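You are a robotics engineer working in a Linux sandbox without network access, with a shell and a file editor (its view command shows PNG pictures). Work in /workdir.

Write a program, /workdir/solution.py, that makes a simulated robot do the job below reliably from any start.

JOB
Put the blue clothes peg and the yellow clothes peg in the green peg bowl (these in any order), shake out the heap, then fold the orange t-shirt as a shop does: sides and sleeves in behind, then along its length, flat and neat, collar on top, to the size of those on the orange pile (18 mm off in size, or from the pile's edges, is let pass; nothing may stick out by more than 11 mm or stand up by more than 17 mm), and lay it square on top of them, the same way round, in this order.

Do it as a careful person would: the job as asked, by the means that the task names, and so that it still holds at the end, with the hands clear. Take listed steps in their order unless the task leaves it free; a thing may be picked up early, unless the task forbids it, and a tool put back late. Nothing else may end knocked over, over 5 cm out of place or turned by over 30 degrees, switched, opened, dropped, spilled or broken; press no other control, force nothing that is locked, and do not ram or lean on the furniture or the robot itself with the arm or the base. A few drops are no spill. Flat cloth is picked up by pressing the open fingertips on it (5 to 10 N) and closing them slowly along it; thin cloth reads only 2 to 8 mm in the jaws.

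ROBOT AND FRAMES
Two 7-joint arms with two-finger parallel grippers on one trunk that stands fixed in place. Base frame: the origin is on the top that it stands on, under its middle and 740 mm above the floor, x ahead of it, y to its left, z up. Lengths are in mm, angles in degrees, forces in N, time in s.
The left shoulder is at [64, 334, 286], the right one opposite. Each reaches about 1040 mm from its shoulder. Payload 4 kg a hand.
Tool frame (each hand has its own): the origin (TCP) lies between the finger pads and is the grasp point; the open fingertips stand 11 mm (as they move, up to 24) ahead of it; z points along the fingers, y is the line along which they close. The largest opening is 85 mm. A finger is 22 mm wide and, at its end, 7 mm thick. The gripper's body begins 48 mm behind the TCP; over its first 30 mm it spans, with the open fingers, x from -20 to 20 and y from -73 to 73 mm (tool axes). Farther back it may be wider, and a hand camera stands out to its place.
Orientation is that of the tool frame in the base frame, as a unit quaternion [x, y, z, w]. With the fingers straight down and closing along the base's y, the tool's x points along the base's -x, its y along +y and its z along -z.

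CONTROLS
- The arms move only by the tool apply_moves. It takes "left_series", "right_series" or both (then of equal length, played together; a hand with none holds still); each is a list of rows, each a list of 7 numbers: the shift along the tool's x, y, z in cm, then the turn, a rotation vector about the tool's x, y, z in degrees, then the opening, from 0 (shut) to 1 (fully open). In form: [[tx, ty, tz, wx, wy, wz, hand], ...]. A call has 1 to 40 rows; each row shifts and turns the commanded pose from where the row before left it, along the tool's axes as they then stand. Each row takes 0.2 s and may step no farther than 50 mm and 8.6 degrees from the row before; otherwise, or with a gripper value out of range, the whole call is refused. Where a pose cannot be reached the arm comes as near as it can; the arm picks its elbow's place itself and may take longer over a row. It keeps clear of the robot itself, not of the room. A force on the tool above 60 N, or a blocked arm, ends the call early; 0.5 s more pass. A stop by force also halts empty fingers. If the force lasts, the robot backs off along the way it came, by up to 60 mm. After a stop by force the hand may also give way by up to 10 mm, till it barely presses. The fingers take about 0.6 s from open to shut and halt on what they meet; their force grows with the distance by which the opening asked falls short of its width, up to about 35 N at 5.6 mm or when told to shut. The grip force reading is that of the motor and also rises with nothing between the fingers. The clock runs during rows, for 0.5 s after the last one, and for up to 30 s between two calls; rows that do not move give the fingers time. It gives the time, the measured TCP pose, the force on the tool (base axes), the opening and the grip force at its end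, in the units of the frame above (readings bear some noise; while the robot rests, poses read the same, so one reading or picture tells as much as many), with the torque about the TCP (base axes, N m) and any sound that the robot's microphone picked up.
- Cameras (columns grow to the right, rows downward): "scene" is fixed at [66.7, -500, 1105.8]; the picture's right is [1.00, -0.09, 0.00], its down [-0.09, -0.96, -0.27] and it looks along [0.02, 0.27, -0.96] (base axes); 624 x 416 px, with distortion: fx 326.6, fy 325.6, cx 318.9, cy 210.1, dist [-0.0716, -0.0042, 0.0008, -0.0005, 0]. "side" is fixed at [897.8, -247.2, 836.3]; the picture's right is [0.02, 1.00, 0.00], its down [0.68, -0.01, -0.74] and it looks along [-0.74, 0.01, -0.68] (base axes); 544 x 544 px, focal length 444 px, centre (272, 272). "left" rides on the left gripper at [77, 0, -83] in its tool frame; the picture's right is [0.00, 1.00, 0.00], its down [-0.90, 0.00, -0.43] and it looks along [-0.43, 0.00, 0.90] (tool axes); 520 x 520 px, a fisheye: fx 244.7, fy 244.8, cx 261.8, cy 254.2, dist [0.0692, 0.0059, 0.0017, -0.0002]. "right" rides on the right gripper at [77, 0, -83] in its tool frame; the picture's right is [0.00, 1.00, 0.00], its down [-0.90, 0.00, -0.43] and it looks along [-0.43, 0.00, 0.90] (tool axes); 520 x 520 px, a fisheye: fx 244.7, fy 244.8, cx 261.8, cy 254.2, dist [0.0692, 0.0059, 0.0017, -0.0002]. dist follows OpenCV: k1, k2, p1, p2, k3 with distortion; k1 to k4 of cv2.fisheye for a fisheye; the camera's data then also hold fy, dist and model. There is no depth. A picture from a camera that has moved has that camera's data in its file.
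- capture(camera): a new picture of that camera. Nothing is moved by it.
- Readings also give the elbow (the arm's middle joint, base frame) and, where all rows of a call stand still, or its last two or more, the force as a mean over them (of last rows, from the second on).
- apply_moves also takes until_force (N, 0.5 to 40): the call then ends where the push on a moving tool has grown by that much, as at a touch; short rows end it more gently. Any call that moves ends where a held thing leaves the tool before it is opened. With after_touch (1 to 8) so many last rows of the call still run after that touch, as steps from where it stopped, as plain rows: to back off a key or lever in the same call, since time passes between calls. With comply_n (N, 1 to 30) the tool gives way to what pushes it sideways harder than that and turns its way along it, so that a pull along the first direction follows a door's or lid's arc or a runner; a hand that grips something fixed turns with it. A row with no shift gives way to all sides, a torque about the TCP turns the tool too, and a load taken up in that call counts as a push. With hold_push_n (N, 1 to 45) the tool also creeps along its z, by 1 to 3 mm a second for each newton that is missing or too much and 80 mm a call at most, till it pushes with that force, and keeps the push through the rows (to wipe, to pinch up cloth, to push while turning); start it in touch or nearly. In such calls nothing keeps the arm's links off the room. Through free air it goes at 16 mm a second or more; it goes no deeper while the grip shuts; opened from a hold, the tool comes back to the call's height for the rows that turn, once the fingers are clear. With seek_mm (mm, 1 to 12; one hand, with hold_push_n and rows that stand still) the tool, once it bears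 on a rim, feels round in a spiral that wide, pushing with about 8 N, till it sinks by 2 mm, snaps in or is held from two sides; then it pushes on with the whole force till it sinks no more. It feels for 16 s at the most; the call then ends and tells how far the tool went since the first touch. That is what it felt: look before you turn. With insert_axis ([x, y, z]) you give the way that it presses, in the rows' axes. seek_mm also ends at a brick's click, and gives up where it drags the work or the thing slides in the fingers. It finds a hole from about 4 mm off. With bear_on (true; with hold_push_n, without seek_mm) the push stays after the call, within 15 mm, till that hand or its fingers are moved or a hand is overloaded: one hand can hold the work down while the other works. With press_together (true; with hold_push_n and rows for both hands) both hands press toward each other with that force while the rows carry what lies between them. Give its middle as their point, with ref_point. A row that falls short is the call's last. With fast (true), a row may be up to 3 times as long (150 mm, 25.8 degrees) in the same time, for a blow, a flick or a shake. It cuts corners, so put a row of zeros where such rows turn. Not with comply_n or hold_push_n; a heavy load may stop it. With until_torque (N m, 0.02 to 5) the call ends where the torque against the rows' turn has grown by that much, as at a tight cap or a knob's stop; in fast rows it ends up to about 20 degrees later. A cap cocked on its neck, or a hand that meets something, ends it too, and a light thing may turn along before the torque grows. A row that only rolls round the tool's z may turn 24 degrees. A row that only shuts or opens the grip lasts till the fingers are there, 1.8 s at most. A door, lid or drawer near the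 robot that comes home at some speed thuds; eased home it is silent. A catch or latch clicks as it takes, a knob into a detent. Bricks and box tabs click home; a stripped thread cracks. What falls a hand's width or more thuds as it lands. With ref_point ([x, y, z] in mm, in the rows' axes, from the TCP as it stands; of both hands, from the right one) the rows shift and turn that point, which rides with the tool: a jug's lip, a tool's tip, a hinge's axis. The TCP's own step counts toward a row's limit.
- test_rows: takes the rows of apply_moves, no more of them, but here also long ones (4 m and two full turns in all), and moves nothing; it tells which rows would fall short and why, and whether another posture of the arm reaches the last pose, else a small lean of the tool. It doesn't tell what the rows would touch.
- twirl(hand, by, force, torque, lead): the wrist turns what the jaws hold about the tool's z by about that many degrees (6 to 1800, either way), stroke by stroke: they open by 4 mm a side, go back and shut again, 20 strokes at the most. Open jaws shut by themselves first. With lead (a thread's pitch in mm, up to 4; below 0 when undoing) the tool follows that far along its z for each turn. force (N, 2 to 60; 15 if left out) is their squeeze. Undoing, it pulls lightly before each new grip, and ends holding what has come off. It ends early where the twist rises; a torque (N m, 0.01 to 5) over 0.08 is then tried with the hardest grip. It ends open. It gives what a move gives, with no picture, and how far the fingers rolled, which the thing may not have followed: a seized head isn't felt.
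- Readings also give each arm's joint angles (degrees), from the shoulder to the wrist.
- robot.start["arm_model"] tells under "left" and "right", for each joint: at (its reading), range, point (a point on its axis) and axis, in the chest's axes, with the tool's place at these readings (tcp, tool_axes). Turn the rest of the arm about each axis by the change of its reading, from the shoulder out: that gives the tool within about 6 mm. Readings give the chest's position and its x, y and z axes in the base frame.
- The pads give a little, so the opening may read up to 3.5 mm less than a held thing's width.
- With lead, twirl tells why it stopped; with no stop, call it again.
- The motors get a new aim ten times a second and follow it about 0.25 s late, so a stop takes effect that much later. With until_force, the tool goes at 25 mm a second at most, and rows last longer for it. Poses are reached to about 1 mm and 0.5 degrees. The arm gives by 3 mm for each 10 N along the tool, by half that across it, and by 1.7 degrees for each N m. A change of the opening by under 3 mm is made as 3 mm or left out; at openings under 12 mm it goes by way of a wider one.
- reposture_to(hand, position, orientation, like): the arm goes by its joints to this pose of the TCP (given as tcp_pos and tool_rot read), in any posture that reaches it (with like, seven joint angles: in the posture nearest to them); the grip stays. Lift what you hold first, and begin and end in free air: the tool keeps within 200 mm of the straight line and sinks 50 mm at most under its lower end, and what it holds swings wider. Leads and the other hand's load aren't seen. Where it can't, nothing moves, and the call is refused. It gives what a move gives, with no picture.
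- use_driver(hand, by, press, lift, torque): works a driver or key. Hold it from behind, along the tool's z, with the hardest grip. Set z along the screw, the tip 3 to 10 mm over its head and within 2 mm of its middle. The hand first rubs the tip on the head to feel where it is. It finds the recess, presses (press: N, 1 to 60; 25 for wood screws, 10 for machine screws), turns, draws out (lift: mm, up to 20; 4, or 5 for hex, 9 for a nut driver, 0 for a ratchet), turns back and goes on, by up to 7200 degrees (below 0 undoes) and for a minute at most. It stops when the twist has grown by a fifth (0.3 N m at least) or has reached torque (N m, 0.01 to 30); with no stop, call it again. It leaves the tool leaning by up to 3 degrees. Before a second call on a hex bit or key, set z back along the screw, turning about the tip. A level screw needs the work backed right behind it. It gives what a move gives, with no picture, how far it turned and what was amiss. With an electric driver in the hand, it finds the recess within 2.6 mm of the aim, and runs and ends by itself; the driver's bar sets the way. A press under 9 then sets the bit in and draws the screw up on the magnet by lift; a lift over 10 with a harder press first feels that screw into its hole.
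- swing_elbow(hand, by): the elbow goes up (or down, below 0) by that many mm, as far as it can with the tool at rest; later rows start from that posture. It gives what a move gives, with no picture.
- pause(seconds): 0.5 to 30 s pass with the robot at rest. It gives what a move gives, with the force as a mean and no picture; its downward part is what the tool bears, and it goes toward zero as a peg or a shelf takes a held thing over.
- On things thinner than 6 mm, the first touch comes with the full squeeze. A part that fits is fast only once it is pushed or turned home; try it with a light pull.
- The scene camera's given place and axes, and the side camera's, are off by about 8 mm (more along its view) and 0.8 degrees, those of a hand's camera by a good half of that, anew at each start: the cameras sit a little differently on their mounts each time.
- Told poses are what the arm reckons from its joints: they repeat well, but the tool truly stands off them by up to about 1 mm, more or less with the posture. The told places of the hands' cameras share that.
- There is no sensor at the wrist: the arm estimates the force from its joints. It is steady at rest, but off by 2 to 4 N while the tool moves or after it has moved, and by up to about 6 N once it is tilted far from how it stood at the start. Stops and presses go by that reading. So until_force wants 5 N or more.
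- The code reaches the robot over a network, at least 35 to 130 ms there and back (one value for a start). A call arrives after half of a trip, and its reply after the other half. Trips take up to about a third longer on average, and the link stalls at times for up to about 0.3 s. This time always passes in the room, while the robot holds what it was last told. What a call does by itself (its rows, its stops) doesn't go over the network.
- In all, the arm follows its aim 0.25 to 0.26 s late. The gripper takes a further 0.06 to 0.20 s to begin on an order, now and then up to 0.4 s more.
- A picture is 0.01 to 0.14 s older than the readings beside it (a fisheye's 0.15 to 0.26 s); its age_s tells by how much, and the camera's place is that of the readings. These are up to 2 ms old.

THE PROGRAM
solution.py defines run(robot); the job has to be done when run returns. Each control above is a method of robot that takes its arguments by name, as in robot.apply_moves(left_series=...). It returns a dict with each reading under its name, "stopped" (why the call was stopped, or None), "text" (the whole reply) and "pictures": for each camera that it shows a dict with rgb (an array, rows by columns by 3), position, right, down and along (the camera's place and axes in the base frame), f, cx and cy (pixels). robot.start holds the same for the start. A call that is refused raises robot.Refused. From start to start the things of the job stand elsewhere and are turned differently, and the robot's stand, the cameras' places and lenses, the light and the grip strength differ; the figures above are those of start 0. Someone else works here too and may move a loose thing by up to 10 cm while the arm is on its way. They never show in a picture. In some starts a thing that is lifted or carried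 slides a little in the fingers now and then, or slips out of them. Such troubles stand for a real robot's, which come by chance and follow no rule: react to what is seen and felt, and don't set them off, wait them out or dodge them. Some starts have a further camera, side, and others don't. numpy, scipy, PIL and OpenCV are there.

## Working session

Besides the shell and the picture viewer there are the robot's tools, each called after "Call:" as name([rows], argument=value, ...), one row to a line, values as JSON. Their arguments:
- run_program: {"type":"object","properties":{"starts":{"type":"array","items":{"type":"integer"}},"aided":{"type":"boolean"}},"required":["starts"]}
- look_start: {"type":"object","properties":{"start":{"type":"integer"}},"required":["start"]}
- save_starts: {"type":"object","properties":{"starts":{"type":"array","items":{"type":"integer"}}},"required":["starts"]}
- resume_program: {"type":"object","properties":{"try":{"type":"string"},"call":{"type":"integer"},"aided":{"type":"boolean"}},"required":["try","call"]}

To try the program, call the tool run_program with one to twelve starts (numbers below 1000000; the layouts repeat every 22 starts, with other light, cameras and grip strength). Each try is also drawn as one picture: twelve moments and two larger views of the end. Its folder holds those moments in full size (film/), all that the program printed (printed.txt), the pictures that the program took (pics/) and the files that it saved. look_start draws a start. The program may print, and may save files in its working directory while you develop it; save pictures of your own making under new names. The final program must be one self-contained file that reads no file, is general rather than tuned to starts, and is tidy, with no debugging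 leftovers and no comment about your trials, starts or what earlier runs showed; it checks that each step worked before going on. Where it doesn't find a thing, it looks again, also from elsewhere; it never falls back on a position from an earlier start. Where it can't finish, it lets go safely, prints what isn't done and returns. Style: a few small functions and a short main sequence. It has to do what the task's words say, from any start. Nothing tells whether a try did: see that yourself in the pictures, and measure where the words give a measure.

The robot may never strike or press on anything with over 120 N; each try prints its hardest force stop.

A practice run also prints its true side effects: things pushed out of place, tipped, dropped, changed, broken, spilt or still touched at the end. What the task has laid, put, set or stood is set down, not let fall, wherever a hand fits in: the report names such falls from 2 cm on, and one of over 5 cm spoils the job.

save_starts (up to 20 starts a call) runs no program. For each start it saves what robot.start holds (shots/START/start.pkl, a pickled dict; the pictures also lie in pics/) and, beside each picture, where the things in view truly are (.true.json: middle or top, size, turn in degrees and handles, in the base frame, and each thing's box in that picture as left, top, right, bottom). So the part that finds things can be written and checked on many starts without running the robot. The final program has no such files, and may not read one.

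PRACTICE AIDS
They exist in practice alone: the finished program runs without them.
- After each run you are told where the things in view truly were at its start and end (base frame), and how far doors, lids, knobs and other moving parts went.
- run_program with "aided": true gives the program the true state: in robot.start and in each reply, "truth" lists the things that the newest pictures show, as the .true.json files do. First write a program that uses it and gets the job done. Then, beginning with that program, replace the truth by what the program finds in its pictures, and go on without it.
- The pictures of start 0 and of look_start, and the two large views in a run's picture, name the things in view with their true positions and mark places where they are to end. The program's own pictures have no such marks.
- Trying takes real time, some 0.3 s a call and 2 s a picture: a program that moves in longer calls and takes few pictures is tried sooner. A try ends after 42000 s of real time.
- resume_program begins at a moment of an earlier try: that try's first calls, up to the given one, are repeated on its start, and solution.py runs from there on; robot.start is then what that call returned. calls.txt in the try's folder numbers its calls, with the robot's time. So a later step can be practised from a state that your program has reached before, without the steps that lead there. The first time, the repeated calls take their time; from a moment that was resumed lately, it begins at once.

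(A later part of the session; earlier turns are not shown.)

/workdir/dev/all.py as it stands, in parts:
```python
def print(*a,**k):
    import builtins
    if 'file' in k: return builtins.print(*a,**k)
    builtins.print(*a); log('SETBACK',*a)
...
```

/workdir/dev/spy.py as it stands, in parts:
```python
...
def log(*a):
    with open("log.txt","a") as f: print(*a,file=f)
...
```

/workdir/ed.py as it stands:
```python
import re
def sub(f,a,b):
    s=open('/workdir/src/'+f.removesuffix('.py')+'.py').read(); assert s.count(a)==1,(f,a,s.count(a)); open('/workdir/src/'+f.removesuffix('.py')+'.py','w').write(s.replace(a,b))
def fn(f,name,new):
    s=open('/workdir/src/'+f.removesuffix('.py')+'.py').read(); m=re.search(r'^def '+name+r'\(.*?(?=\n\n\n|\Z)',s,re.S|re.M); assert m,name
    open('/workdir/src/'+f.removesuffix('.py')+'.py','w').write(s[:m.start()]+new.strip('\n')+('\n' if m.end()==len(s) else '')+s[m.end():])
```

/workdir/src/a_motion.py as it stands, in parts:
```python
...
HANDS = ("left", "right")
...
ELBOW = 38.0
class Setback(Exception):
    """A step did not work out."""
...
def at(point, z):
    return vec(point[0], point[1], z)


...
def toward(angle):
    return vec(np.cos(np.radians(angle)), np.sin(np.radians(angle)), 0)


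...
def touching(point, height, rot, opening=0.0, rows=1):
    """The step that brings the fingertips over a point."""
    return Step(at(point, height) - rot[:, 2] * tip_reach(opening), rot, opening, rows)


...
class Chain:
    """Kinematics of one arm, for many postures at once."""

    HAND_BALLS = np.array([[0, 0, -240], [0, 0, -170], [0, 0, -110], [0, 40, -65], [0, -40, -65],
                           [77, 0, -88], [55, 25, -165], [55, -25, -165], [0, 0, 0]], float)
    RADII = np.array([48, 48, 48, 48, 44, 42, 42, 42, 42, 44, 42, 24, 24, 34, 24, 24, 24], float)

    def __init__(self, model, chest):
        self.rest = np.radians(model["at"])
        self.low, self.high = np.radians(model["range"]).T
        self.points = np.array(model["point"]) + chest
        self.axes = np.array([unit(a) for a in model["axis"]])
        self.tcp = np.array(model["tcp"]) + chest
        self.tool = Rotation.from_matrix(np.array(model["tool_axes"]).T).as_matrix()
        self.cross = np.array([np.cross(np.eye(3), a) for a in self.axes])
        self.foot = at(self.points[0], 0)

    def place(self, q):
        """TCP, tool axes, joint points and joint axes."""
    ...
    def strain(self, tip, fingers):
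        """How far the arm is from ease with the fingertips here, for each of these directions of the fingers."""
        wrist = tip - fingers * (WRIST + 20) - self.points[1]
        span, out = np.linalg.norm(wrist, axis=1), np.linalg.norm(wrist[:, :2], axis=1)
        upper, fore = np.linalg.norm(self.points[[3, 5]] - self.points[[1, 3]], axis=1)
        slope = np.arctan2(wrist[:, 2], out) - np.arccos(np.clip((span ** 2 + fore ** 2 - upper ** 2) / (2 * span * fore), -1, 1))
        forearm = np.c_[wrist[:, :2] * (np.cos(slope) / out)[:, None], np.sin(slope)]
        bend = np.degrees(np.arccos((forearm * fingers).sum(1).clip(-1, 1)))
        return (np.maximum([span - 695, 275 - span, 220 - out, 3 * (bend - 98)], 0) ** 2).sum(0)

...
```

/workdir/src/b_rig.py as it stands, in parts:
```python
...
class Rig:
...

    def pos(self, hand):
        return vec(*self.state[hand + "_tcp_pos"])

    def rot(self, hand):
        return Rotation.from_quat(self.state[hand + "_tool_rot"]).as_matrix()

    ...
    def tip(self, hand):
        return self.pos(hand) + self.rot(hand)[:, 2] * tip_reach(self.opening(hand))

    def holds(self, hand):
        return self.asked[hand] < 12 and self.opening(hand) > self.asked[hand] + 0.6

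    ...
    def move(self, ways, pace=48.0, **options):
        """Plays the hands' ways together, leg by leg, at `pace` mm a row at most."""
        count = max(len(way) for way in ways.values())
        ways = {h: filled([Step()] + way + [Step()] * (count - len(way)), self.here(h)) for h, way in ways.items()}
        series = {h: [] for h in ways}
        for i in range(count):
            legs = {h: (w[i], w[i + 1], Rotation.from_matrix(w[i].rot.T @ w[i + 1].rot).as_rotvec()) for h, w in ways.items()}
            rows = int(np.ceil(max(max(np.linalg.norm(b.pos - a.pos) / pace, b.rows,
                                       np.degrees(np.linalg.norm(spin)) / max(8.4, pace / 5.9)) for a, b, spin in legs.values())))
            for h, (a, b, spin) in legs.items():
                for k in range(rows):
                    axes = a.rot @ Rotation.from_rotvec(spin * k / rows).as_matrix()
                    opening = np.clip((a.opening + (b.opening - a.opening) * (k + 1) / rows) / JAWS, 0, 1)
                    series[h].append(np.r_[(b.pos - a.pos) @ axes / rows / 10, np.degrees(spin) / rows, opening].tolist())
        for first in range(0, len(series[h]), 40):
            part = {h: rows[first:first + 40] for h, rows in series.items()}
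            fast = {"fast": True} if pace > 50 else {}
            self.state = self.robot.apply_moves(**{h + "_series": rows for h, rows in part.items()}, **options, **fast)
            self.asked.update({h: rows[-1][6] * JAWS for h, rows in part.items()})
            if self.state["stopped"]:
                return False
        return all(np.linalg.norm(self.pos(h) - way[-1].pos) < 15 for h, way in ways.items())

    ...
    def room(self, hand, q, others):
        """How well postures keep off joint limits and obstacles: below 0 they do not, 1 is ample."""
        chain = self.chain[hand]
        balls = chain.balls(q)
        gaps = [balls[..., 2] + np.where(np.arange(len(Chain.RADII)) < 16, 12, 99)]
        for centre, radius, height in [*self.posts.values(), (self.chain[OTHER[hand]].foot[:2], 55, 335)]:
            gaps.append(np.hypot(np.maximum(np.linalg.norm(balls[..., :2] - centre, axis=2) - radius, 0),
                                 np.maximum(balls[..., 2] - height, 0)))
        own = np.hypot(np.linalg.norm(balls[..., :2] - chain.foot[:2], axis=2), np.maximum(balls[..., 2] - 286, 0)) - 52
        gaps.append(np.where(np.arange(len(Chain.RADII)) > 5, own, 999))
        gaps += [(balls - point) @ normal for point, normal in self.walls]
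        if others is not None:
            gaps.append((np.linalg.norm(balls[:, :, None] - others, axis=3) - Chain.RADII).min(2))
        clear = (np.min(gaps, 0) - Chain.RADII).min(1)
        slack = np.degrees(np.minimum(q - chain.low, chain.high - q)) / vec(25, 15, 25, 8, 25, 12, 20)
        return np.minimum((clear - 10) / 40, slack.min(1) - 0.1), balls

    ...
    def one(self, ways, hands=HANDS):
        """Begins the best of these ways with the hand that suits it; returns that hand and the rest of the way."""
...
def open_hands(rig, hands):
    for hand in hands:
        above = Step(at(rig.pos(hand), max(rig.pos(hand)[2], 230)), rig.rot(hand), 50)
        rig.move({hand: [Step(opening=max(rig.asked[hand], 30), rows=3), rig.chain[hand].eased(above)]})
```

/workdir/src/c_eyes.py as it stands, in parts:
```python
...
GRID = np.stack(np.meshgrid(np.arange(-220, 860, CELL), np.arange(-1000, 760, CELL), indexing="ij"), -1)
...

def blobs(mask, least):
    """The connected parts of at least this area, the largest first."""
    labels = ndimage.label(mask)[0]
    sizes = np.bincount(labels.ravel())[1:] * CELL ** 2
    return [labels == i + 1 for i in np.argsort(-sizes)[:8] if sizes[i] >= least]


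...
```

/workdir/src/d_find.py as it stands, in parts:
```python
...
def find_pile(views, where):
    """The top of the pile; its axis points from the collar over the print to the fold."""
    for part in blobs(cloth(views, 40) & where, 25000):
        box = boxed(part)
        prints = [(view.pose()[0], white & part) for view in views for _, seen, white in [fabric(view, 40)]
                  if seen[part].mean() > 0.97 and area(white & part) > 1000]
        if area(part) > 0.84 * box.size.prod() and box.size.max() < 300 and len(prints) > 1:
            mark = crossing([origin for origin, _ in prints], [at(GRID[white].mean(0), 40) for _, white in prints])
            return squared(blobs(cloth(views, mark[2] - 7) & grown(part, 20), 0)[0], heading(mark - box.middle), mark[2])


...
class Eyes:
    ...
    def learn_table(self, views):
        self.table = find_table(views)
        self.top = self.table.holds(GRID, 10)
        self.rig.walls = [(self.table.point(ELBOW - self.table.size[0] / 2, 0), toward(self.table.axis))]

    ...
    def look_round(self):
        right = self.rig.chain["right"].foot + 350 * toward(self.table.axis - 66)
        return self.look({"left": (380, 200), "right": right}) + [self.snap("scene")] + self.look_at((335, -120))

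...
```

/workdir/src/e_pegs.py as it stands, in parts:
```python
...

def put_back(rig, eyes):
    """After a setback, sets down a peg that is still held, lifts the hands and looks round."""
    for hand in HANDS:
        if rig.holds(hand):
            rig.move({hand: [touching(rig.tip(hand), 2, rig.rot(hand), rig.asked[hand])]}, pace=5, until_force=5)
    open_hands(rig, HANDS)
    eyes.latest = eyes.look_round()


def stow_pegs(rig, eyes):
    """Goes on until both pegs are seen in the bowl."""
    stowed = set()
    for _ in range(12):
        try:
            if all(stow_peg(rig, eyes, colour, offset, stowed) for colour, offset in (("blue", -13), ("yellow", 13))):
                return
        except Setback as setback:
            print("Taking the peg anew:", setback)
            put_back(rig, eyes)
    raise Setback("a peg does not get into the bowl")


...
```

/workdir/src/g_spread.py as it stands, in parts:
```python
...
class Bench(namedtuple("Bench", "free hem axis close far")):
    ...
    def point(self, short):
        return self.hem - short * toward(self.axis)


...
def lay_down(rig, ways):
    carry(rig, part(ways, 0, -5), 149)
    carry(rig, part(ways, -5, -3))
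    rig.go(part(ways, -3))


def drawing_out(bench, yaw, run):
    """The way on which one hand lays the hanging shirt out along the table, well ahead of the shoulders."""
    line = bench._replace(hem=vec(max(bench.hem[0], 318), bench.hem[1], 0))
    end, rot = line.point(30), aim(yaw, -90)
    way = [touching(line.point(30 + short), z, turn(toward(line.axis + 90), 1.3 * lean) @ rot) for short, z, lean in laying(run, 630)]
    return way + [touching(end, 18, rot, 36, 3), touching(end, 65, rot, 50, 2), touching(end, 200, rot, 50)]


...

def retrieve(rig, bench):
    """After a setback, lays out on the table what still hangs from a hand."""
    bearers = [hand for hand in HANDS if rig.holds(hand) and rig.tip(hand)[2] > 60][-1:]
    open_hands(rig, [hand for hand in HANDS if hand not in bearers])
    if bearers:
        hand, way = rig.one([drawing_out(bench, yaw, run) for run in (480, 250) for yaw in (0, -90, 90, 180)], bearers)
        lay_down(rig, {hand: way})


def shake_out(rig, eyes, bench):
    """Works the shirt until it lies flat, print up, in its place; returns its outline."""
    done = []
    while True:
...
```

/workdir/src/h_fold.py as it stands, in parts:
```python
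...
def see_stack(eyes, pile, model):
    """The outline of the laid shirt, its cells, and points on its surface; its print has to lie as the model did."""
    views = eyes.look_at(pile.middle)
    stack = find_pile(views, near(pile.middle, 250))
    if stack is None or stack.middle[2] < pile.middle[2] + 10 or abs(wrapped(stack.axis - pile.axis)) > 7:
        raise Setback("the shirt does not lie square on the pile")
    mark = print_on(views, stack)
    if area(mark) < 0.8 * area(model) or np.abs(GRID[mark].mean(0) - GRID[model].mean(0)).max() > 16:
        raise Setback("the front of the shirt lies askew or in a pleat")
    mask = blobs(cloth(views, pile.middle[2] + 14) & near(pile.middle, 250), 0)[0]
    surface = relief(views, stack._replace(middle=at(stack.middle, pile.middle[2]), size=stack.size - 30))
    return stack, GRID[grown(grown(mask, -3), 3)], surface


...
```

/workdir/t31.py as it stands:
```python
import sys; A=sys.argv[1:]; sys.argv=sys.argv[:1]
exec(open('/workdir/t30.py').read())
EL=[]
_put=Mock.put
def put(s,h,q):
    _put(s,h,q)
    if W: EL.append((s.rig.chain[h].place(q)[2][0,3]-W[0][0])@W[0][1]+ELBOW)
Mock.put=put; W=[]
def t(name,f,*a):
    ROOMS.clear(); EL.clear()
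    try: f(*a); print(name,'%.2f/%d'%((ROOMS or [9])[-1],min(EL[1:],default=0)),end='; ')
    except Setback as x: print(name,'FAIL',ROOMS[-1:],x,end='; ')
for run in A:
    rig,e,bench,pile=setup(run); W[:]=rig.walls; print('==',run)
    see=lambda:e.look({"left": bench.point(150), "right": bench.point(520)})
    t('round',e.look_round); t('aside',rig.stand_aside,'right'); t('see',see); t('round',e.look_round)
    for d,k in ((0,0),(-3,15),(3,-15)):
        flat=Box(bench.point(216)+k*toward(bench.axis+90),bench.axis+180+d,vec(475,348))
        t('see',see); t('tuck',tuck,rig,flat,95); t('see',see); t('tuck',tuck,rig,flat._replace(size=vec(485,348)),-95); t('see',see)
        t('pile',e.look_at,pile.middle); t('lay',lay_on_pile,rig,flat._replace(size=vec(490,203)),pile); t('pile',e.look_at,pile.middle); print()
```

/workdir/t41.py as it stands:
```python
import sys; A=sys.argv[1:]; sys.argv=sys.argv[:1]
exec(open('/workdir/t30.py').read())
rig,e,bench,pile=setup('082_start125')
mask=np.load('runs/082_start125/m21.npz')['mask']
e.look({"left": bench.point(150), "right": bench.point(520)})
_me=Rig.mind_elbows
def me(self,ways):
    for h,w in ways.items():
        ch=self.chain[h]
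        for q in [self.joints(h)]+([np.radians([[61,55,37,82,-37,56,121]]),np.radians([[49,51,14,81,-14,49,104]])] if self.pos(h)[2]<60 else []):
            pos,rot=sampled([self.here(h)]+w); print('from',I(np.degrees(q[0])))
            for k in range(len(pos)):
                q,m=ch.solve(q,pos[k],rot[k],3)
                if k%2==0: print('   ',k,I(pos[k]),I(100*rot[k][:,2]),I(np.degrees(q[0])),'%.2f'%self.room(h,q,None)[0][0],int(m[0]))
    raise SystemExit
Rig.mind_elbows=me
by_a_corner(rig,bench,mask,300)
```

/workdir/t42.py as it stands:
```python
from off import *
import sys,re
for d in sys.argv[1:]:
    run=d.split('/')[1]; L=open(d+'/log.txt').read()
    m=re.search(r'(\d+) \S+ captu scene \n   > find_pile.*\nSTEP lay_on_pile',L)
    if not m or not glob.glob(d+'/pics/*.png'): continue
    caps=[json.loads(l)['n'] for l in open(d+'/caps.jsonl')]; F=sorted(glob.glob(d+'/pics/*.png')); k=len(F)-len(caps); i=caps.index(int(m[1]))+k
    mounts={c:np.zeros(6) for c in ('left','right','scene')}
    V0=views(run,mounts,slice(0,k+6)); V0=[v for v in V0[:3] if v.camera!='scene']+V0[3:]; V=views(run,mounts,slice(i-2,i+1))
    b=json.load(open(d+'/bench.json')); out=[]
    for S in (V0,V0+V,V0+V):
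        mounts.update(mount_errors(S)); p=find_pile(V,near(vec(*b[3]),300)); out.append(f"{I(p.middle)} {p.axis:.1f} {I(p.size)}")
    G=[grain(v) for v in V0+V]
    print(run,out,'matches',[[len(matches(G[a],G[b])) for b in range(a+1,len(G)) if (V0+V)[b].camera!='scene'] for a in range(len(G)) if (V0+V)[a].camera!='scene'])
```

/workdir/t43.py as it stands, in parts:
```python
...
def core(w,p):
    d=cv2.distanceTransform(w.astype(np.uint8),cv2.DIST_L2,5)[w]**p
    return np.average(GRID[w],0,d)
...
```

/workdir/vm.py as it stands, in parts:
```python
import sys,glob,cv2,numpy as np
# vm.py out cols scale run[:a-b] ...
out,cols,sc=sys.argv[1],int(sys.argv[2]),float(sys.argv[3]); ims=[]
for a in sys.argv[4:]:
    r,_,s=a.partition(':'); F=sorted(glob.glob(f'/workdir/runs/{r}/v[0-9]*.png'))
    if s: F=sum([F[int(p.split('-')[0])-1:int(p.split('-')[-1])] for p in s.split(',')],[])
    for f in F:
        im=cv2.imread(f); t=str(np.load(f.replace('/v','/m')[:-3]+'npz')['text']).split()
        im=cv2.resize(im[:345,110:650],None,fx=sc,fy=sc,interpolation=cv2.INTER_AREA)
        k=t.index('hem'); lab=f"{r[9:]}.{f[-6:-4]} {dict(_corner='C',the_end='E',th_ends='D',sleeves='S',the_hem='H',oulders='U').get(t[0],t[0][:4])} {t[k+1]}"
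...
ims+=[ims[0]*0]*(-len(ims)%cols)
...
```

```bash
cd /workdir && python3 - <<'EOF'
from ed import *
sub('c_eyes','''def blobs(mask, least):''','''def core(mask):
    """The middle of a mask, in which thin strokes hardly count."""
    return np.average(GRID[mask], 0, cv2.distanceTransform(mask.astype(np.uint8), cv2.DIST_L2, 5)[mask] ** 2)


def blobs(mask, least):''')
sub('d_find','[at(GRID[white].mean(0), 40) for _, white in prints]','[at(core(white), 40) for _, white in prints]')
sub('h_fold','np.abs(GRID[mark].mean(0) - GRID[model].mean(0)).max() > 16','np.abs(core(mark) - core(model)).max() > 16')
sub('a_motion','''34, 24, 24, 24], float)
''','''34, 24, 24, 24], float)
    BERTH = 17.0 * (np.arange(17) < 10)
''')
sub('b_rig','- others, axis=3) - Chain.RADII).min(2))','- others, axis=3) - Chain.RADII - Chain.BERTH).min(2) - Chain.BERTH)')
sub('a_motion','''        self.foot = at(self.points[0], 0)
''','''        self.foot = at(self.points[0], 0)
        self.elbow_room = 0.0
''')
sub('a_motion','''        return (np.maximum([span - 695, 275 - span, 220 - out, 3 * (bend - 98)], 0) ** 2).sum(0)''','''        back = fore * np.cos(slope) - out - self.elbow_room
        return (np.maximum([span - 695, 275 - span, 220 - out, 3 * (bend - 98), back], 0) ** 2).sum(0)''')
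sub('b_rig','''    def pos(self, hand):''','''    def mind_wall(self, point, normal):
        self.walls = [(point + ELBOW * normal, normal)]
        for chain in self.chain.values():
            chain.elbow_room = (chain.foot - point) @ normal - 115

    def pos(self, hand):''')
sub('d_find','''self.rig.walls = [(self.table.point(ELBOW - self.table.size[0] / 2, 0), toward(self.table.axis))]''','''self.rig.mind_wall(self.table.point(-self.table.size[0] / 2, 0), toward(self.table.axis))''')
EOF
./py t41.py; python3 vm.py /tmp/a.png 6 0.45 082_start80 082_start124
```

```text
from [63, 57, 41, 82, -41, 57, 123]
    0 [481, 43, 25] [0, 0, -100] [63, 57, 41, 82, -41, 57, 123] 1.69 0
    2 [481, 43, 75] [0, 0, -100] [64, 53, 43, 80, -38, 62, 121] 2.47 0
    4 [481, 43, 125] [0, 0, -100] [65, 49, 45, 77, -36, 68, 119] 2.37 0
    6 [481, 43, 174] [0, 0, -100] [65, 46, 47, 74, -33, 74, 117] 2.27 0
    8 [481, 43, 224] [0, 0, -100] [65, 43, 48, 68, -31, 81, 115] 2.20 0
    10 [463, -83, 330] [24, -3, -97] [84, 25, 70, 88, -18, 71, 86] 1.40 0
    12 [444, -208, 436] [40, -19, -90] [119, 15, 107, 90, 3, 74, 51] 0.80 0
    14 [426, -334, 542] [42, -41, -81] [118, 20, 128, 80, 5, 83, 36] 0.89 0
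    16 [407, -460, 648] [30, -61, -74] [92, 16, 118, 59, 12, 95, 17] 1.09 1
from [61, 55, 37, 82, -37, 56, 121]
    0 [481, 43, 25] [0, 0, -100] [61, 56, 37, 82, -37, 55, 121] 1.69 0
    2 [481, 43, 75] [0, 0, -100] [62, 52, 39, 80, -35, 60, 119] 2.46 0
    4 [481, 43, 125] [0, 0, -100] [63, 48, 41, 77, -32, 66, 117] 2.35 0
    6 [481, 43, 174] [0, 0, -100] [63, 45, 43, 73, -30, 73, 115] 2.25 0
    8 [481, 43, 224] [0, 0, -100] [63, 42, 44, 68, -28, 80, 113] 2.17 0
    10 [463, -83, 330] [24, -3, -97] [82, 23, 65, 88, -15, 70, 83] 1.35 0
    12 [444, -208, 436] [40, -19, -90] [129, 7, 107, 90, 13, 75, 41] 0.65 1
    14 [426, -334, 542] [42, -41, -81] [124, 18, 128, 80, 10, 83, 31] 0.78 0
    16 [407, -460, 648] [30, -61, -74] [99, 12, 116, 59, 20, 96, 12] 0.93 1
from [49, 51, 14, 81, -14, 49, 104]
    0 [481, 43, 25] [0, 0, -100] [49, 52, 14, 81, -14, 49, 104] 1.69 0
    2 [481, 43, 75] [0, 0, -100] [49, 48, 15, 79, -13, 55, 104] 2.37 0
    4 [481, 43, 125] [0, 0, -100] [50, 44, 15, 77, -12, 61, 103] 2.25 0
    6 [481, 43, 174] [0, 0, -100] [50, 41, 16, 73, -11, 68, 102] 2.15 0
    8 [481, 43, 224] [0, 0, -100] [50, 38, 16, 68, -10, 75, 101] 2.06 0
    10 [463, -83, 330] [24, -3, -97] [61, 16, 31, 87, 1, 69, 69] 1.17 0
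    12 [444, -208, 436] [40, -19, -90] [73, -1, 38, 89, 24, 79, 29] 0.47 0
    14 [426, -334, 542] [42, -41, -81] [72, -8, 36, 80, 40, 97, 1] -0.70 0
    16 [407, -460, 648] [30, -61, -74] [62, -2, 46, 59, 46, 106, -6] 0.15 1
```

View /tmp/a.png

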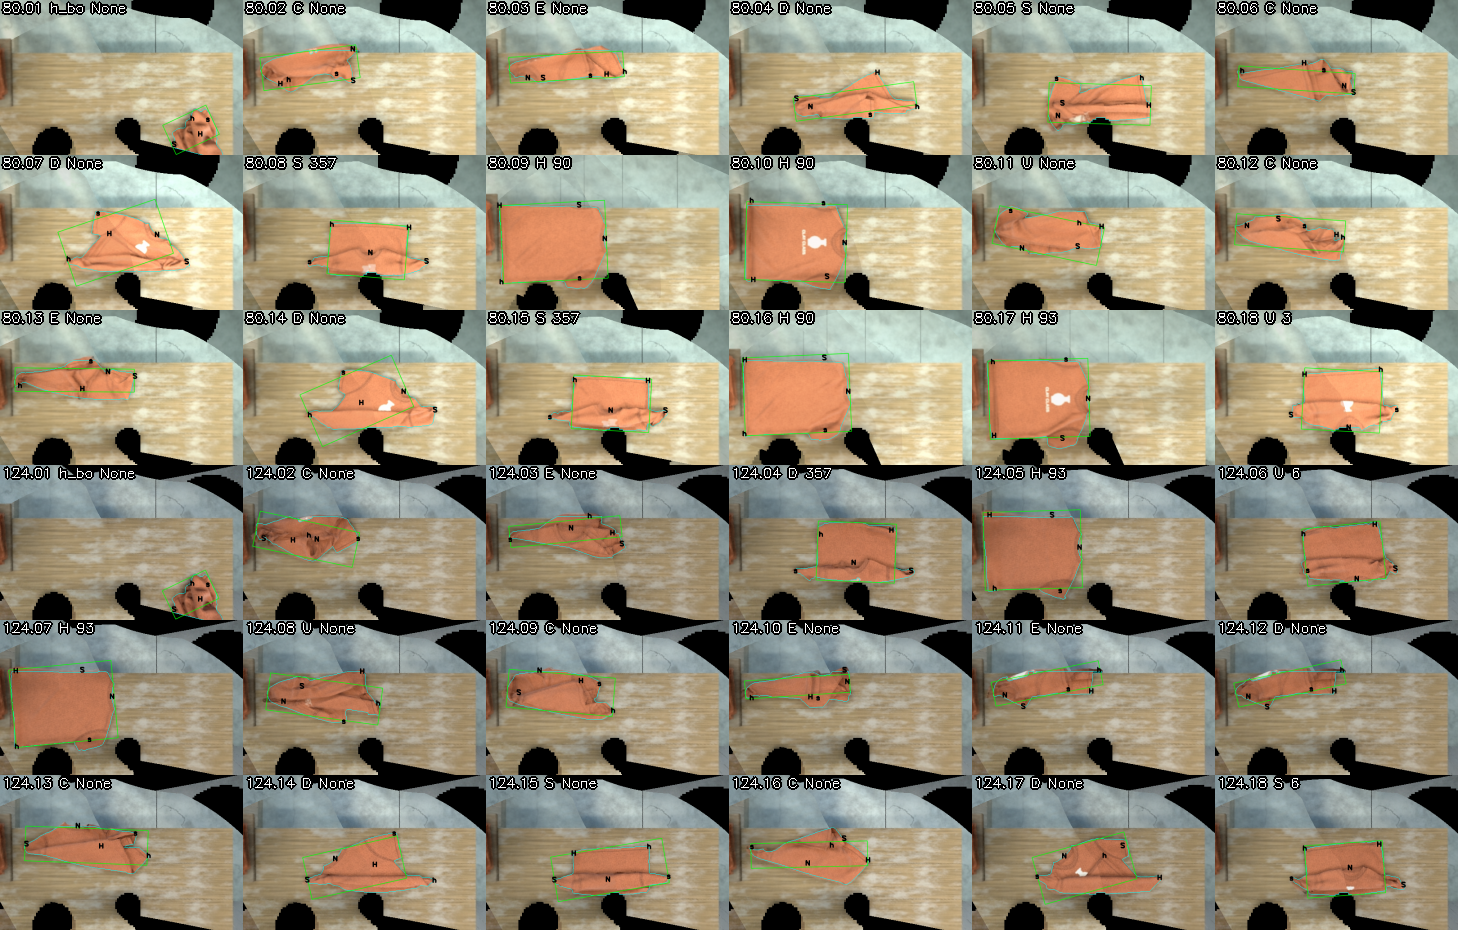

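```bash
cd /workdir && python3 - <<'EOF'
from ed import *
sub('b_rig','@ normal - 115','@ normal - 155')
sub('g_spread','max(bench.hem[0], 318)','max(bench.hem[0], 280)')
EOF
./py t41.py | awk 'NR==1||NR>=7&&NR<=11||NR>=27'; seqs(){ python3 - "$1" <<'EOF'
import sys,re
run=sys.argv[1]; k=0; out=[]
K=dict(by_a_corner='C',by_the_end='E',by_both_ends='D',by_the_sleeves='S',by_the_hem='H',by_the_shoulders='U')
for l in open(f'runs/{run}/log.txt'):
    if l.startswith('SHIRT'): k+=1
    if l.startswith('STEP by_'): out.append(K[l.split()[1]]+str(k))
print(run+':'+','.join(out))
EOF
}; (./py t30.py $(seqs 082_start80) $(seqs 082_start124) $(seqs 082_start125) > /tmp/o1 &  ./py t30.py $(seqs 082_start103) $(seqs 082_start81) > /tmp/o2; wait); cat /tmp/o1 /tmp/o2
```

```text
from [62, 56, 38, 82, -38, 55, 121]
    10 [463, -81, 329] [29, -10, -95] [87, 25, 69, 88, -12, 69, 82] 1.37 0
    12 [446, -206, 434] [45, -34, -83] [117, 19, 100, 92, 10, 72, 46] 0.87 0
    14 [428, -331, 539] [41, -61, -68] [114, 26, 118, 85, 15, 79, 30] 1.03 0
    16 [410, -456, 644] [19, -80, -57] [86, 26, 115, 68, 18, 87, 16] 1.45 0
from [61, 55, 37, 82, -37, 56, 121]
    10 [463, -81, 329] [29, -10, -95] [66, 17, 33, 88, 6, 68, 65] 1.19 0
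    12 [446, -206, 434] [45, -34, -83] [82, 3, 42, 91, 32, 80, 23] 0.61 0
    14 [428, -331, 539] [41, -61, -68] [83, -3, 43, 84, 50, 99, -3] 0.19 0
    16 [410, -456, 644] [19, -80, -57] [72, 2, 54, 67, 57, 106, -11] 0.61 1
== 082_start80 (swing)C1 -0.04; (swing)E2 0.36; D3 0.76; S4 0.75; C5 0.05; D6 0.18; S7 0.76; (swing)H8 0.36; (swing)H9 0.11; U10 -0.06; (swing)C11 0.34; (swing)E12 -0.01; D13 0.84; S14 0.82; H15 0.42; H16 0.08; U17 0.27*; H18 0.31; 
== 082_start124 C1 0.37; (swing)E2 0.26; D3 0.47; H4 0.31; U5 0.64; H6 0.37; U7 0.07; (swing)C8 0.30; (swing)E9 -0.02; (swing)E10 0.22; D11 0.76; (swing)C12 0.38; D13 0.68; S14 0.76; C15 0.11; D16 0.30; S17 0.78; H18 0.39; 
== 082_start125 C1 1.00; D2 1.00; S3 0.98; H4 0.36; U5 0.33; H6 0.35; U7 0.51; H8 0.36; C12 0.80; E13 1.00; D14 1.00; S15 0.94; C16 0.87; D17 1.00; S18 0.99; H19 0.37; H20 0.28; C21 0.41; 
== 082_start103 C1 1.00; D2 1.00; S3 1.00; H4 0.41; C8 1.00; E9 1.00; D10 1.00; S11 1.00; C12 0.96; D13 1.00; S14 1.00; C15 1.00; E16 1.00; D17 1.00; S18 0.99*; H19 0.43; C23 1.00; E24 1.00; D25 0.99; S26 0.99*; H27 0.43; H28 0.19; C29 0.42; E30 0.47; D31 1.00; S32 1.00; H33 0.39; U34 0.32; H35 0.44; 
== 082_start81 C1 1.00; E2 1.00; D3 1.00; S4 1.00*; C5 0.90; D6 1.00; S7 0.95*; C8 0.85; D9 1.00; S10 0.98*; C11 0.91; D12 0.95; S13 1.00; H14 0.42; C18 0.76; D19 1.00; S20 0.99; C21 0.84; D22 1.00; S23 1.00; C24 1.00; C25 1.00; D26 1.00; S27 1.00; H28 0.43; 
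```

```bash
cd /workdir && grep -B3 "fell short" runs/082_start{80,124,102}/log.txt runs/07[89]*/log.txt | grep -v " T \[" | cut -c1-250; grep -h "out of reach, app" runs/082_start{80,124,102}/texts.txt runs/07[89]*/texts.txt | cut -c1-250 | head -40
```

```text
runs/082_start80/log.txt-300 [553|2290] apply   L[315,-149,510] o4.5 F[1,1,-2] q[48,40,-87,42,78,118,176] R[347,-502,523] o4.0 F[0,1,0] q[-22,-5,16,74,-9,98,-54]
runs/082_start80/log.txt:SETBACK Taking the shirt anew: a move fell short
--
runs/082_start124/log.txt-223 [439|1587] apply   L[323,-167,510] o3.7 F[0,1,0] q[46,43,-98,42,85,117,175] R[344,-481,523] o2.7 F[0,2,-2] q[-23,-7,12,75,-9,98,-57]
runs/082_start124/log.txt:SETBACK Taking the shirt anew: a move fell short
--
runs/079_start58/log.txt-1947 [3766|18651] apply   R[284,364,51] o87.5 F[1,-5,18] q[69,69,-9,36,6,69,17]
runs/079_start58/log.txt-1948 [3768|18653] apply   L[369,414,399] o49.5 F[-1,0,1] q[-13,1,3,89,0,90,1]
runs/079_start58/log.txt-1949 [3771|18656] apply   R[282,361,212] o50.5 F[0,-2,0] q[67,55,-11,39,5,74,17]
runs/079_start58/log.txt:SETBACK Not done: the shirt is not folded neatly on the pile (a move fell short).
279 swing_elbow ['left hand out of reach, approached as far as the arm can: row 1']
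293 apply_moves ['left hand out of reach, approached as far as the arm can: row 15 (row 15: the arm would meet the other arm; short by 12.0 mm and 4.0 degrees)', "left joints allow a turn about the tool's z of: [0.0, 0.0]"]
300 apply_moves ['left hand out of reach, approached as far as the arm can: row 12 (row 12: joint 6, 7 at its end (1 is at the shoulder); short by 29.0 mm and 7.0 degrees)', "left joints allow a turn about the tool's z of: [0.0, -360.0]", "right join
440 swing_elbow ['left hand out of reach, approached as far as the arm can: row 1']
445 swing_elbow ['left hand out of reach, approached as far as the arm can: row 1']
100 swing_elbow ['right hand out of reach, approached as far as the arm can: row 1']
217 apply_moves ['left hand out of reach, approached as far as the arm can: row 15 (row 15: the arm would meet the other arm; short by 4.0 mm and 1.0 degrees)', "left joints allow a turn about the tool's z of: [120.0, -40.0]"]
223 apply_moves ['left hand out of reach, approached as far as the arm can: row 12 (row 12: joint 6, 7 at its end (1 is at the shoulder); short by 19.0 mm and 6.0 degrees)', "left joints allow a turn about the tool's z of: [0.0, -350.0]", "right join
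387 swing_elbow ['right hand out of reach, approached as far as the arm can: row 1']
99 swing_elbow ['right hand out of reach, approached as far as the arm can: row 1']
238 swing_elbow ['left hand out of reach, approached as far as the arm can: row 1']
342 swing_elbow ['right hand out of reach, approached as far as the arm can: row 1']
401 swing_elbow ['right hand out of reach, approached as far as the arm can: row 1']
676 swing_elbow ['left hand out of reach, approached as far as the arm can: row 1']
337 swing_elbow ['left hand out of reach, approached as far as the arm can: row 1']
218 swing_elbow ['left hand out of reach, approached as far as the arm can: row 1']
121 swing_elbow ['right hand out of reach, approached as far as the arm can: row 1']
143 swing_elbow ['right hand out of reach, approached as far as the arm can: row 1']
206 swing_elbow ['right hand out of reach, approached as far as the arm can: row 1']
307 swing_elbow ['right hand out of reach, approached as far as the arm can: row 1']
406 swing_elbow ['left hand out of reach, approached as far as the arm can: row 1']
529 swing_elbow ['left hand out of reach, approached as far as the arm can: row 1']
607 swing_elbow ['right hand out of reach, approached as far as the arm can: row 1']
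264 swing_elbow ['left hand out of reach, approached as far as the arm can: row 1']
536 swing_elbow ['right hand out of reach, approached as far as the arm can: row 1']
114 swing_elbow ['right hand out of reach, approached as far as the arm can: row 1']
237 swing_elbow ['left hand out of reach, approached as far as the arm can: row 1']
99 swing_elbow ['right hand out of reach, approached as far as the arm can: row 1']
221 swing_elbow ['left hand out of reach, approached as far as the arm can: row 1']
362 swing_elbow ['left hand out of reach, approached as far as the arm can: row 1']
257 swing_elbow ['left hand out of reach, approached as far as the arm can: row 1']
219 swing_elbow ['left hand out of reach, approached as far as the arm can: row 1']
214 swing_elbow ['right hand out of reach, approached as far as the arm can: row 1']
357 swing_elbow ['left hand out of reach, approached as far as the arm can: row 1']
217 swing_elbow ['left hand out of reach, approached as far as the arm can: row 1']
248 swing_elbow ['left hand out of reach, approached as far as the arm can: row 1']
398 swing_elbow ['left hand out of reach, approached as far as the arm can: row 1']
216 swing_elbow ['left hand out of reach, approached as far as the arm can: row 1']
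98 swing_elbow ['right hand out of reach, approached as far as the arm can: row 1']
447 swing_elbow ['left hand out of reach, approached as far as the arm can: row 1']
```

```bash
cd /workdir && python3 - <<'EOF'
from ed import *
sub('b_rig','way[-1].pos) < 15 for h, way','way[-1].pos) < max(15, way[-1].pos[2] / 12) for h, way')
s=open('src/b_rig.py').read()+'''

def let_go(rig):
    """Lowers what a hand still holds until it is set down; then opens and lifts the hands."""
    for hand in filter(rig.holds, HANDS):
        rig.move({hand: [touching(rig.tip(hand), 2, rig.rot(hand), rig.asked[hand])]}, pace=5, until_force=5)
    open_hands(rig, HANDS)
'''
open('src/b_rig.py','w').write(s)
s=open('src/e_pegs.py').read(); a=s.index('def put_back'); b=s.index('def stow_pegs'); s=s[:a]+s[b:]
s=s.replace('            put_back(rig, eyes)\n','            let_go(rig)\n            eyes.latest = eyes.look_round()\n'); open('src/e_pegs.py','w').write(s)
sub('i_main','        open_hands(rig, HANDS)\n','        let_go(rig)\n')
fn('g_spread','retrieve','''def retrieve(rig, bench):
    """After a setback, lays out on the table what still hangs from a hand."""
    for _ in range(4):
        bearers = [hand for hand in HANDS if rig.holds(hand) and rig.tip(hand)[2] > 60][-1:]
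        open_hands(rig, [hand for hand in HANDS if hand not in bearers])
        if not bearers:
            return
        with suppress(Setback):
            hand, way = rig.one([drawing_out(bench, yaw, run) for run in (480, 250) for yaw in (0, -90, 90, 180)], bearers)
            lay_down(rig, {hand: way})
    raise Setback("the shirt cannot be laid out")
''')
EOF
cat > sq.py <<'EOF'
import sys,re
K=dict(by_a_corner='C',by_the_end='E',by_both_ends='D',by_the_sleeves='S',by_the_hem='H',by_the_shoulders='U')
for run in sys.argv[1:]:
    k=0; out=[]
    for l in open(f'runs/{run}/log.txt'):
        if l.startswith('SHIRT'): k+=1
        if l.startswith('STEP by_'):
            c=K[l.split()[1]]; out.append(('T' if c=='H' and out[-1][0]=='H' else c)+str(k))
    print(run+':'+','.join(out))
EOF
./py t42.py runs/082*; (./py t30.py $(python3 sq.py 079_start{27,32,33,34,35}) > /tmp/o1 &  ./py t30.py $(python3 sq.py 079_start{38,39,41,43,44}) > /tmp/o2; wait); cat /tmp/o1 /tmp/o2; (./py t31.py 079_start27 079_start34 > /tmp/o1 & ./py t31.py 082_start80 082_start125 > /tmp/o2; wait); cat /tmp/o1 /tmp/o2
```

```text
082_start103 ['[313, 100, 46] 46.3 [231, 207]', '[313, 99, 45] 46.4 [232, 207]', '[313, 99, 45] 46.4 [232, 207]'] matches [[70, 30, 47, 69, 59, 18, 14], [39, 91, 102, 86, 25, 15], [10, 56, 18, 43, 16], [77, 103, 0, 7], [87, 41, 18], [7, 12], [21], []]
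082_start125 ['[313, 99, 46] 46.4 [230, 206]', '[313, 99, 46] 46.3 [231, 206]', '[313, 99, 46] 46.3 [231, 206]'] matches [[40, 16, 30, 40, 37, 6, 10], [43, 99, 104, 80, 28, 19], [11, 57, 17, 42, 16], [73, 104, 0, 8], [81, 40, 19], [4, 12], [20], []]
082_start81 ['[313, 99, 47] 46.0 [230, 208]', '[313, 99, 47] 46.0 [230, 208]', '[313, 99, 47] 46.0 [230, 208]'] matches [[39, 23, 37, 57, 48, 10, 13], [42, 73, 92, 53, 33, 18], [8, 56, 15, 43, 15], [68, 95, 0, 5], [78, 40, 19], [4, 9], [19], []]
== 079_start27 C1 0.72; D2 0.71; S3 0.74; H4 0.20; 
== 079_start32 C1 0.88; D2 0.84; S3 0.79; H4 0.03; 
== 079_start33 C1 0.45; E2 0.99; D3 0.26; S4 0.61; C5 0.10; E6 0.88; D7 0.47; S8 0.79; H9 0.22; T10 0.03; 
== 079_start34 C1 0.67; E2 1.00; D3 0.19; S4 0.75; H5 0.19; T6 -0.02; 
== 079_start35 (swing)C1 0.63; D2 0.74; S3 0.74; H4 0.04; 
== 079_start38 C1 0.45; D2 0.52; H3 0.25; C6 0.53; E7 0.94; E8 1.00; D9 0.48; S10 0.67; H11 0.27; 
== 079_start39 C1 0.51; D2 0.74; S3 0.76; H4 0.10; 
== 079_start41 C1 0.49; D2 0.72; S3 0.75; H4 0.03; C8 0.91; D9 0.76; H10 -0.00; 
== 079_start43 C1 0.68; D2 0.82; S3 0.78; H4 0.09; 
== 079_start44 C1 0.48; E2 0.99; E3 0.65; D4 0.06; S5 0.55; H6 FAIL 0.23; T7 0.06; C10 0.53; E11 0.93; D12 0.39; S13 0.73; H14 0.11; T15 0.01; C19 0.56; E20 0.54; E21 0.36; D22 0.72; S23 0.70; H24 0.07; 
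== 079_start27
round 0.97/224; aside 9.00/0; see 1.00/318; round 0.97/224; see 1.00/340; tuck 1.00/415; see 1.00/245; tuck 0.48/247; see 1.00/246; pile 1.00/339; lay 0.14/352; pile 1.00/244; 
see 1.00/245; tuck 1.00/398; see 1.00/246; tuck 0.49/246; see 1.00/248; pile 1.00/339; lay 0.14/357; pile 1.00/245; 
see 1.00/245; tuck 1.00/423; see 1.00/246; tuck 0.39/249; see 1.00/243; pile 1.00/248; lay 0.14/360; pile 1.00/245; 
== 079_start34
round 0.96/224; aside 9.00/0; see 1.00/239; round 0.96/224; see 1.00/239; tuck 1.00/421; see 1.00/239; tuck 0.39/252; see 1.00/240; pile 1.00/355; lay 0.14/356; pile 1.00/262; 
see 1.00/240; tuck 1.00/404; see 1.00/241; tuck 0.39/259; see 1.00/240; pile 1.00/355; lay 0.14/349; pile 1.00/261; 
see 1.00/240; tuck 1.00/419; see 1.00/241; tuck 0.42/250; see 1.00/238; pile 1.00/360; lay 0.14/363; pile 1.00/263; 
== 082_start80
round 0.96/220; aside 9.00/0; see 1.00/288; round 0.96/219; see 1.00/292; tuck 0.90/358; see 1.00/250; tuck -0.04/270; see 1.00/249; pile 1.00/248; lay 0.14/353; pile 1.00/242; 
see 1.00/248; tuck 0.59/332; see 1.00/249; tuck -0.10/263; see 1.00/249; pile 1.00/248; lay 0.14/346; pile 1.00/248; 
see 1.00/248; tuck 1.00/354; see 1.00/249; tuck -0.10/264; see 1.00/249; pile 1.00/248; lay 0.14/362; pile 1.00/245; 
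== 082_start125
round 0.96/218; aside 9.00/230; see 1.00/253; round 0.96/213; see 0.98/593; tuck 1.00/295; see 0.97/176; tuck 0.88/157; see 0.97/189; pile 0.97/240; lay 0.14/320; pile 1.00/240; 
see 0.97/593; tuck 0.97/323; see 0.97/198; tuck 0.52/157; see 0.97/213; pile 0.97/239; lay 0.14/320; pile 1.00/240; 
see 0.97/593; tuck 0.95/345; see 0.97/198; tuck 1.00/171; see 0.97/213; pile 0.97/239; lay 0.14/313; pile 1.00/240; 
```

```bash
cd /workdir && sed -i 's/^VERB\[0\]=.*/&\nif os.environ.get("B"): Chain.BERTH=Chain.BERTH*0/' t30.py && (B=1 V=0.5 ./py t30.py 079_start32:H4 079_start34:H5,T6 079_start41:H10 079_start44:S5,H6 > /tmp/o1 & V=0.5 ./py t30.py 079_start32:H4 079_start34:H5,T6 079_start41:H10 079_start44:C1,E2,E3,D4,S5,H6 > /tmp/o2; wait); cat /tmp/o1; echo; cat /tmp/o2
```

```text
== 079_start32    left room 0.30 at leg 9.62 miss 0 alone 2.05 q[65, 13, -8, 62, -10, 69, -71] p[192, -233, 534] z[0, -62, -79]
   right room 0.30 at leg 9.62 miss 0 alone 0.73 q[5, 16, -48, 62, 51, 107, -46] p[489, -237, 535] z[40, -45, -80]
H4 0.30; 
== 079_start34 H5 0.51;    left room 0.40 at leg 9.25 miss 0 alone 2.01 q[53, 13, -25, 63, -3, 68, -75] p[189, -229, 534] z[0, -62, -79]
   right room 0.40 at leg 9.25 miss 0 alone 0.59 q[3, 17, -52, 61, 53, 109, 133] p[492, -234, 535] z[40, -45, -80]
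T6 0.40; 
== 079_start41    left room 0.42 at leg 9.12 miss 0 alone 2.06 q[74, 12, 5, 63, -15, 69, -69] p[191, -231, 534] z[0, -62, -79]
   right room 0.40 at leg 12.00 miss 0 alone 0.40 q[10, 36, -54, 68, 52, 111, -57] p[496, -184, 361] z[12, -52, -85]
H10 0.40; 
== 079_start44 S5 0.55;    left room 0.37 at leg 9.50 miss 0 alone 2.03 q[66, 12, -8, 63, -9, 68, -73] p[182, -232, 534] z[0, -62, -79]
   right room 0.37 at leg 9.50 miss 0 alone 0.69 q[4, 15, -50, 63, 51, 108, -47] p[482, -236, 535] z[40, -45, -80]
H6 0.37; 

== 079_start32    left room 0.03 at leg 9.50 miss 0 alone 2.05 q[65, 13, -8, 62, -10, 69, -71] p[192, -233, 534] z[0, -62, -79]
   right room 0.03 at leg 9.50 miss 0 alone 0.42 q[-1, 19, -61, 62, 56, 111, -49] p[489, -237, 535] z[40, -45, -80]
H4 0.03; 
== 079_start34    left room 0.19 at leg 9.50 miss 0 alone 2.05 q[61, 13, -11, 62, -10, 69, -70] p[206, -229, 534] z[0, -62, -79]
   right room 0.19 at leg 9.50 miss 0 alone 0.70 q[-7, 16, -63, 64, 50, 107, -49] p[474, -235, 535] z[41, -38, -83]
H5 0.19;    left room -0.02 at leg 9.25 miss 0 alone 2.01 q[53, 13, -25, 63, -3, 68, -75] p[189, -229, 534] z[0, -62, -79]
   right room -0.02 at leg 9.25 miss 0 alone 0.59 q[3, 17, -52, 61, 53, 109, 133] p[492, -234, 535] z[40, -45, -80]
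T6 -0.02; 
== 079_start41    left room -0.00 at leg 9.12 miss 0 alone 2.06 q[74, 12, 5, 63, -15, 69, -69] p[191, -231, 534] z[0, -62, -79]
   right room -0.00 at leg 9.12 miss 0 alone 0.49 q[0, 18, -58, 62, 55, 110, -49] p[489, -236, 535] z[40, -45, -80]
H10 -0.00; 
== 079_start44    right room 0.48 at leg 4.75 miss 0 alone 0.48 q[-39, -29, -32, 92, 21, 92, 22] p[255, -412, 540] z[23, -63, -74]
C1 0.48; E2 0.99; E3 0.65;    right room 0.06 at leg 3.38 miss 0 alone 0.06 q[-72, 32, -35, 144, 10, 22, -74] p[224, -399, 59] z[-1, 31, -95]
D4 0.06; S5 0.55;    left room 0.23 at leg 16.75 miss 1 alone 0.23 q[150, 9, 109, 135, 167, -50, -32] p[183, 148, 181] z[-4, 0, -100]
   right room 0.30 at leg 12.00 miss 0 alone 0.30 q[8, 37, -58, 70, 53, 112, -59] p[489, -184, 361] z[12, -52, -85]
H6 FAIL 0.23; 
```

```bash
cd /workdir && python3 - <<'EOF'
from ed import *
sub('a_motion','BERTH = 17.0 * (np.arange(17) < 10)','BERTH = np.pad(np.full((9, 9), 34.0), (0, 8))')
sub('b_rig','- Chain.BERTH).min(2) - Chain.BERTH)','- Chain.BERTH).min(2))')
EOF
(./py t30.py $(python3 sq.py 079_start{27,32,33,34,35} 078_start{25,26}) > /tmp/o1 &  ./py t30.py $(python3 sq.py 079_start{38,39,41,43,44}) > /tmp/o2; wait); cat /tmp/o1 /tmp/o2;  (B=1 ./py t30.py $(python3 sq.py 079_start{27,32,33,34,35} 078_start{25,26}) > /tmp/o1 &  B=1 ./py t30.py $(python3 sq.py 079_start{38,39,41,43,44}) > /tmp/o2; wait); cat /tmp/o1 /tmp/o2
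```

```text
== 079_start27 C1 0.72; D2 0.71; S3 0.74; H4 0.46; 
== 079_start32 C1 0.88; D2 0.84; S3 0.79; H4 0.30; 
== 079_start33 C1 0.45; E2 0.99; D3 0.26; S4 0.61; C5 0.10; E6 0.88; D7 0.47; S8 0.79; H9 0.48; T10 0.43; 
== 079_start34 C1 0.67; E2 1.00; D3 0.19; S4 0.75; H5 0.33; T6 0.40; 
== 079_start35 (swing)C1 0.63; D2 0.74; S3 0.74; H4 0.32; 
== 078_start25 C1 0.62; D2 0.49; S3 0.74; H4 0.30; 
== 078_start26 C1 0.70; D2 0.67; S3 0.84; H4 0.35; C8 1.00; E9 1.00; E10 0.92; D11 0.81; S12 0.72; C13 0.33; E14 0.10; E15 0.42; D16 0.74; S17 0.69; H18 FAIL -2.24; T19 FAIL -2.24; C20 0.54; E21 1.00; E22 0.47; D23 0.57; S24 0.86; H25 0.30; 
== 079_start38 C1 0.45; D2 0.52; H3 0.49; C6 0.53; E7 0.94; E8 1.00; D9 0.48; S10 0.67; H11 0.55; 
== 079_start39 C1 0.51; D2 0.74; S3 0.76; H4 0.35; 
== 079_start41 C1 0.49; D2 0.72; S3 0.75; H4 0.31; C8 0.91; D9 0.76; H10 0.40; 
== 079_start43 C1 0.68; D2 0.82; S3 0.78; H4 0.35; 
== 079_start44 C1 0.48; E2 0.99; E3 0.65; D4 0.06; S5 0.55; H6 0.37; T7 0.44; C10 0.53; E11 0.93; D12 0.39; S13 0.73; H14 0.38; T15 0.43; C19 0.56; E20 0.54; E21 0.36; D22 0.72; S23 0.70; H24 0.35; 
== 079_start27 C1 0.72; D2 0.71; S3 0.74; H4 0.46; 
== 079_start32 C1 0.88; D2 0.84; S3 0.79; H4 0.30; 
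== 079_start33 C1 0.45; E2 0.99; D3 0.26; S4 0.61; C5 0.10; E6 0.88; D7 0.47; S8 0.79; H9 0.48; T10 0.46; 
== 079_start34 C1 0.67; E2 1.00; D3 0.19; S4 0.75; H5 0.51; T6 0.40; 
== 079_start35 (swing)C1 0.63; D2 0.74; S3 0.74; H4 0.32; 
== 078_start25 C1 0.62; D2 0.49; S3 0.74; H4 0.30; 
== 078_start26 C1 0.70; D2 0.67; S3 0.84; H4 0.35; C8 1.00; E9 1.00; E10 0.92; D11 0.81; S12 0.72; C13 0.33; E14 0.10; E15 0.42; D16 0.74; S17 0.69; H18 FAIL -1.39; T19 FAIL -1.39; C20 0.54; E21 1.00; E22 0.47; D23 0.57; S24 0.86; H25 0.30; 
== 079_start38 C1 0.45; D2 0.52; H3 0.62; C6 0.53; E7 0.94; E8 1.00; D9 0.48; S10 0.67; H11 0.59; 
== 079_start39 C1 0.51; D2 0.74; S3 0.76; H4 0.35; 
== 079_start41 C1 0.49; D2 0.72; S3 0.75; H4 0.31; C8 0.91; D9 0.76; H10 0.40; 
== 079_start43 C1 0.68; D2 0.82; S3 0.78; H4 0.35; 
== 079_start44 C1 0.48; E2 0.99; E3 0.65; D4 0.06; S5 0.55; H6 0.37; T7 0.44; C10 0.53; E11 0.93; D12 0.39; S13 0.73; H14 0.38; T15 0.43; C19 0.56; E20 0.54; E21 0.36; D22 0.72; S23 0.70; H24 0.35; 
```

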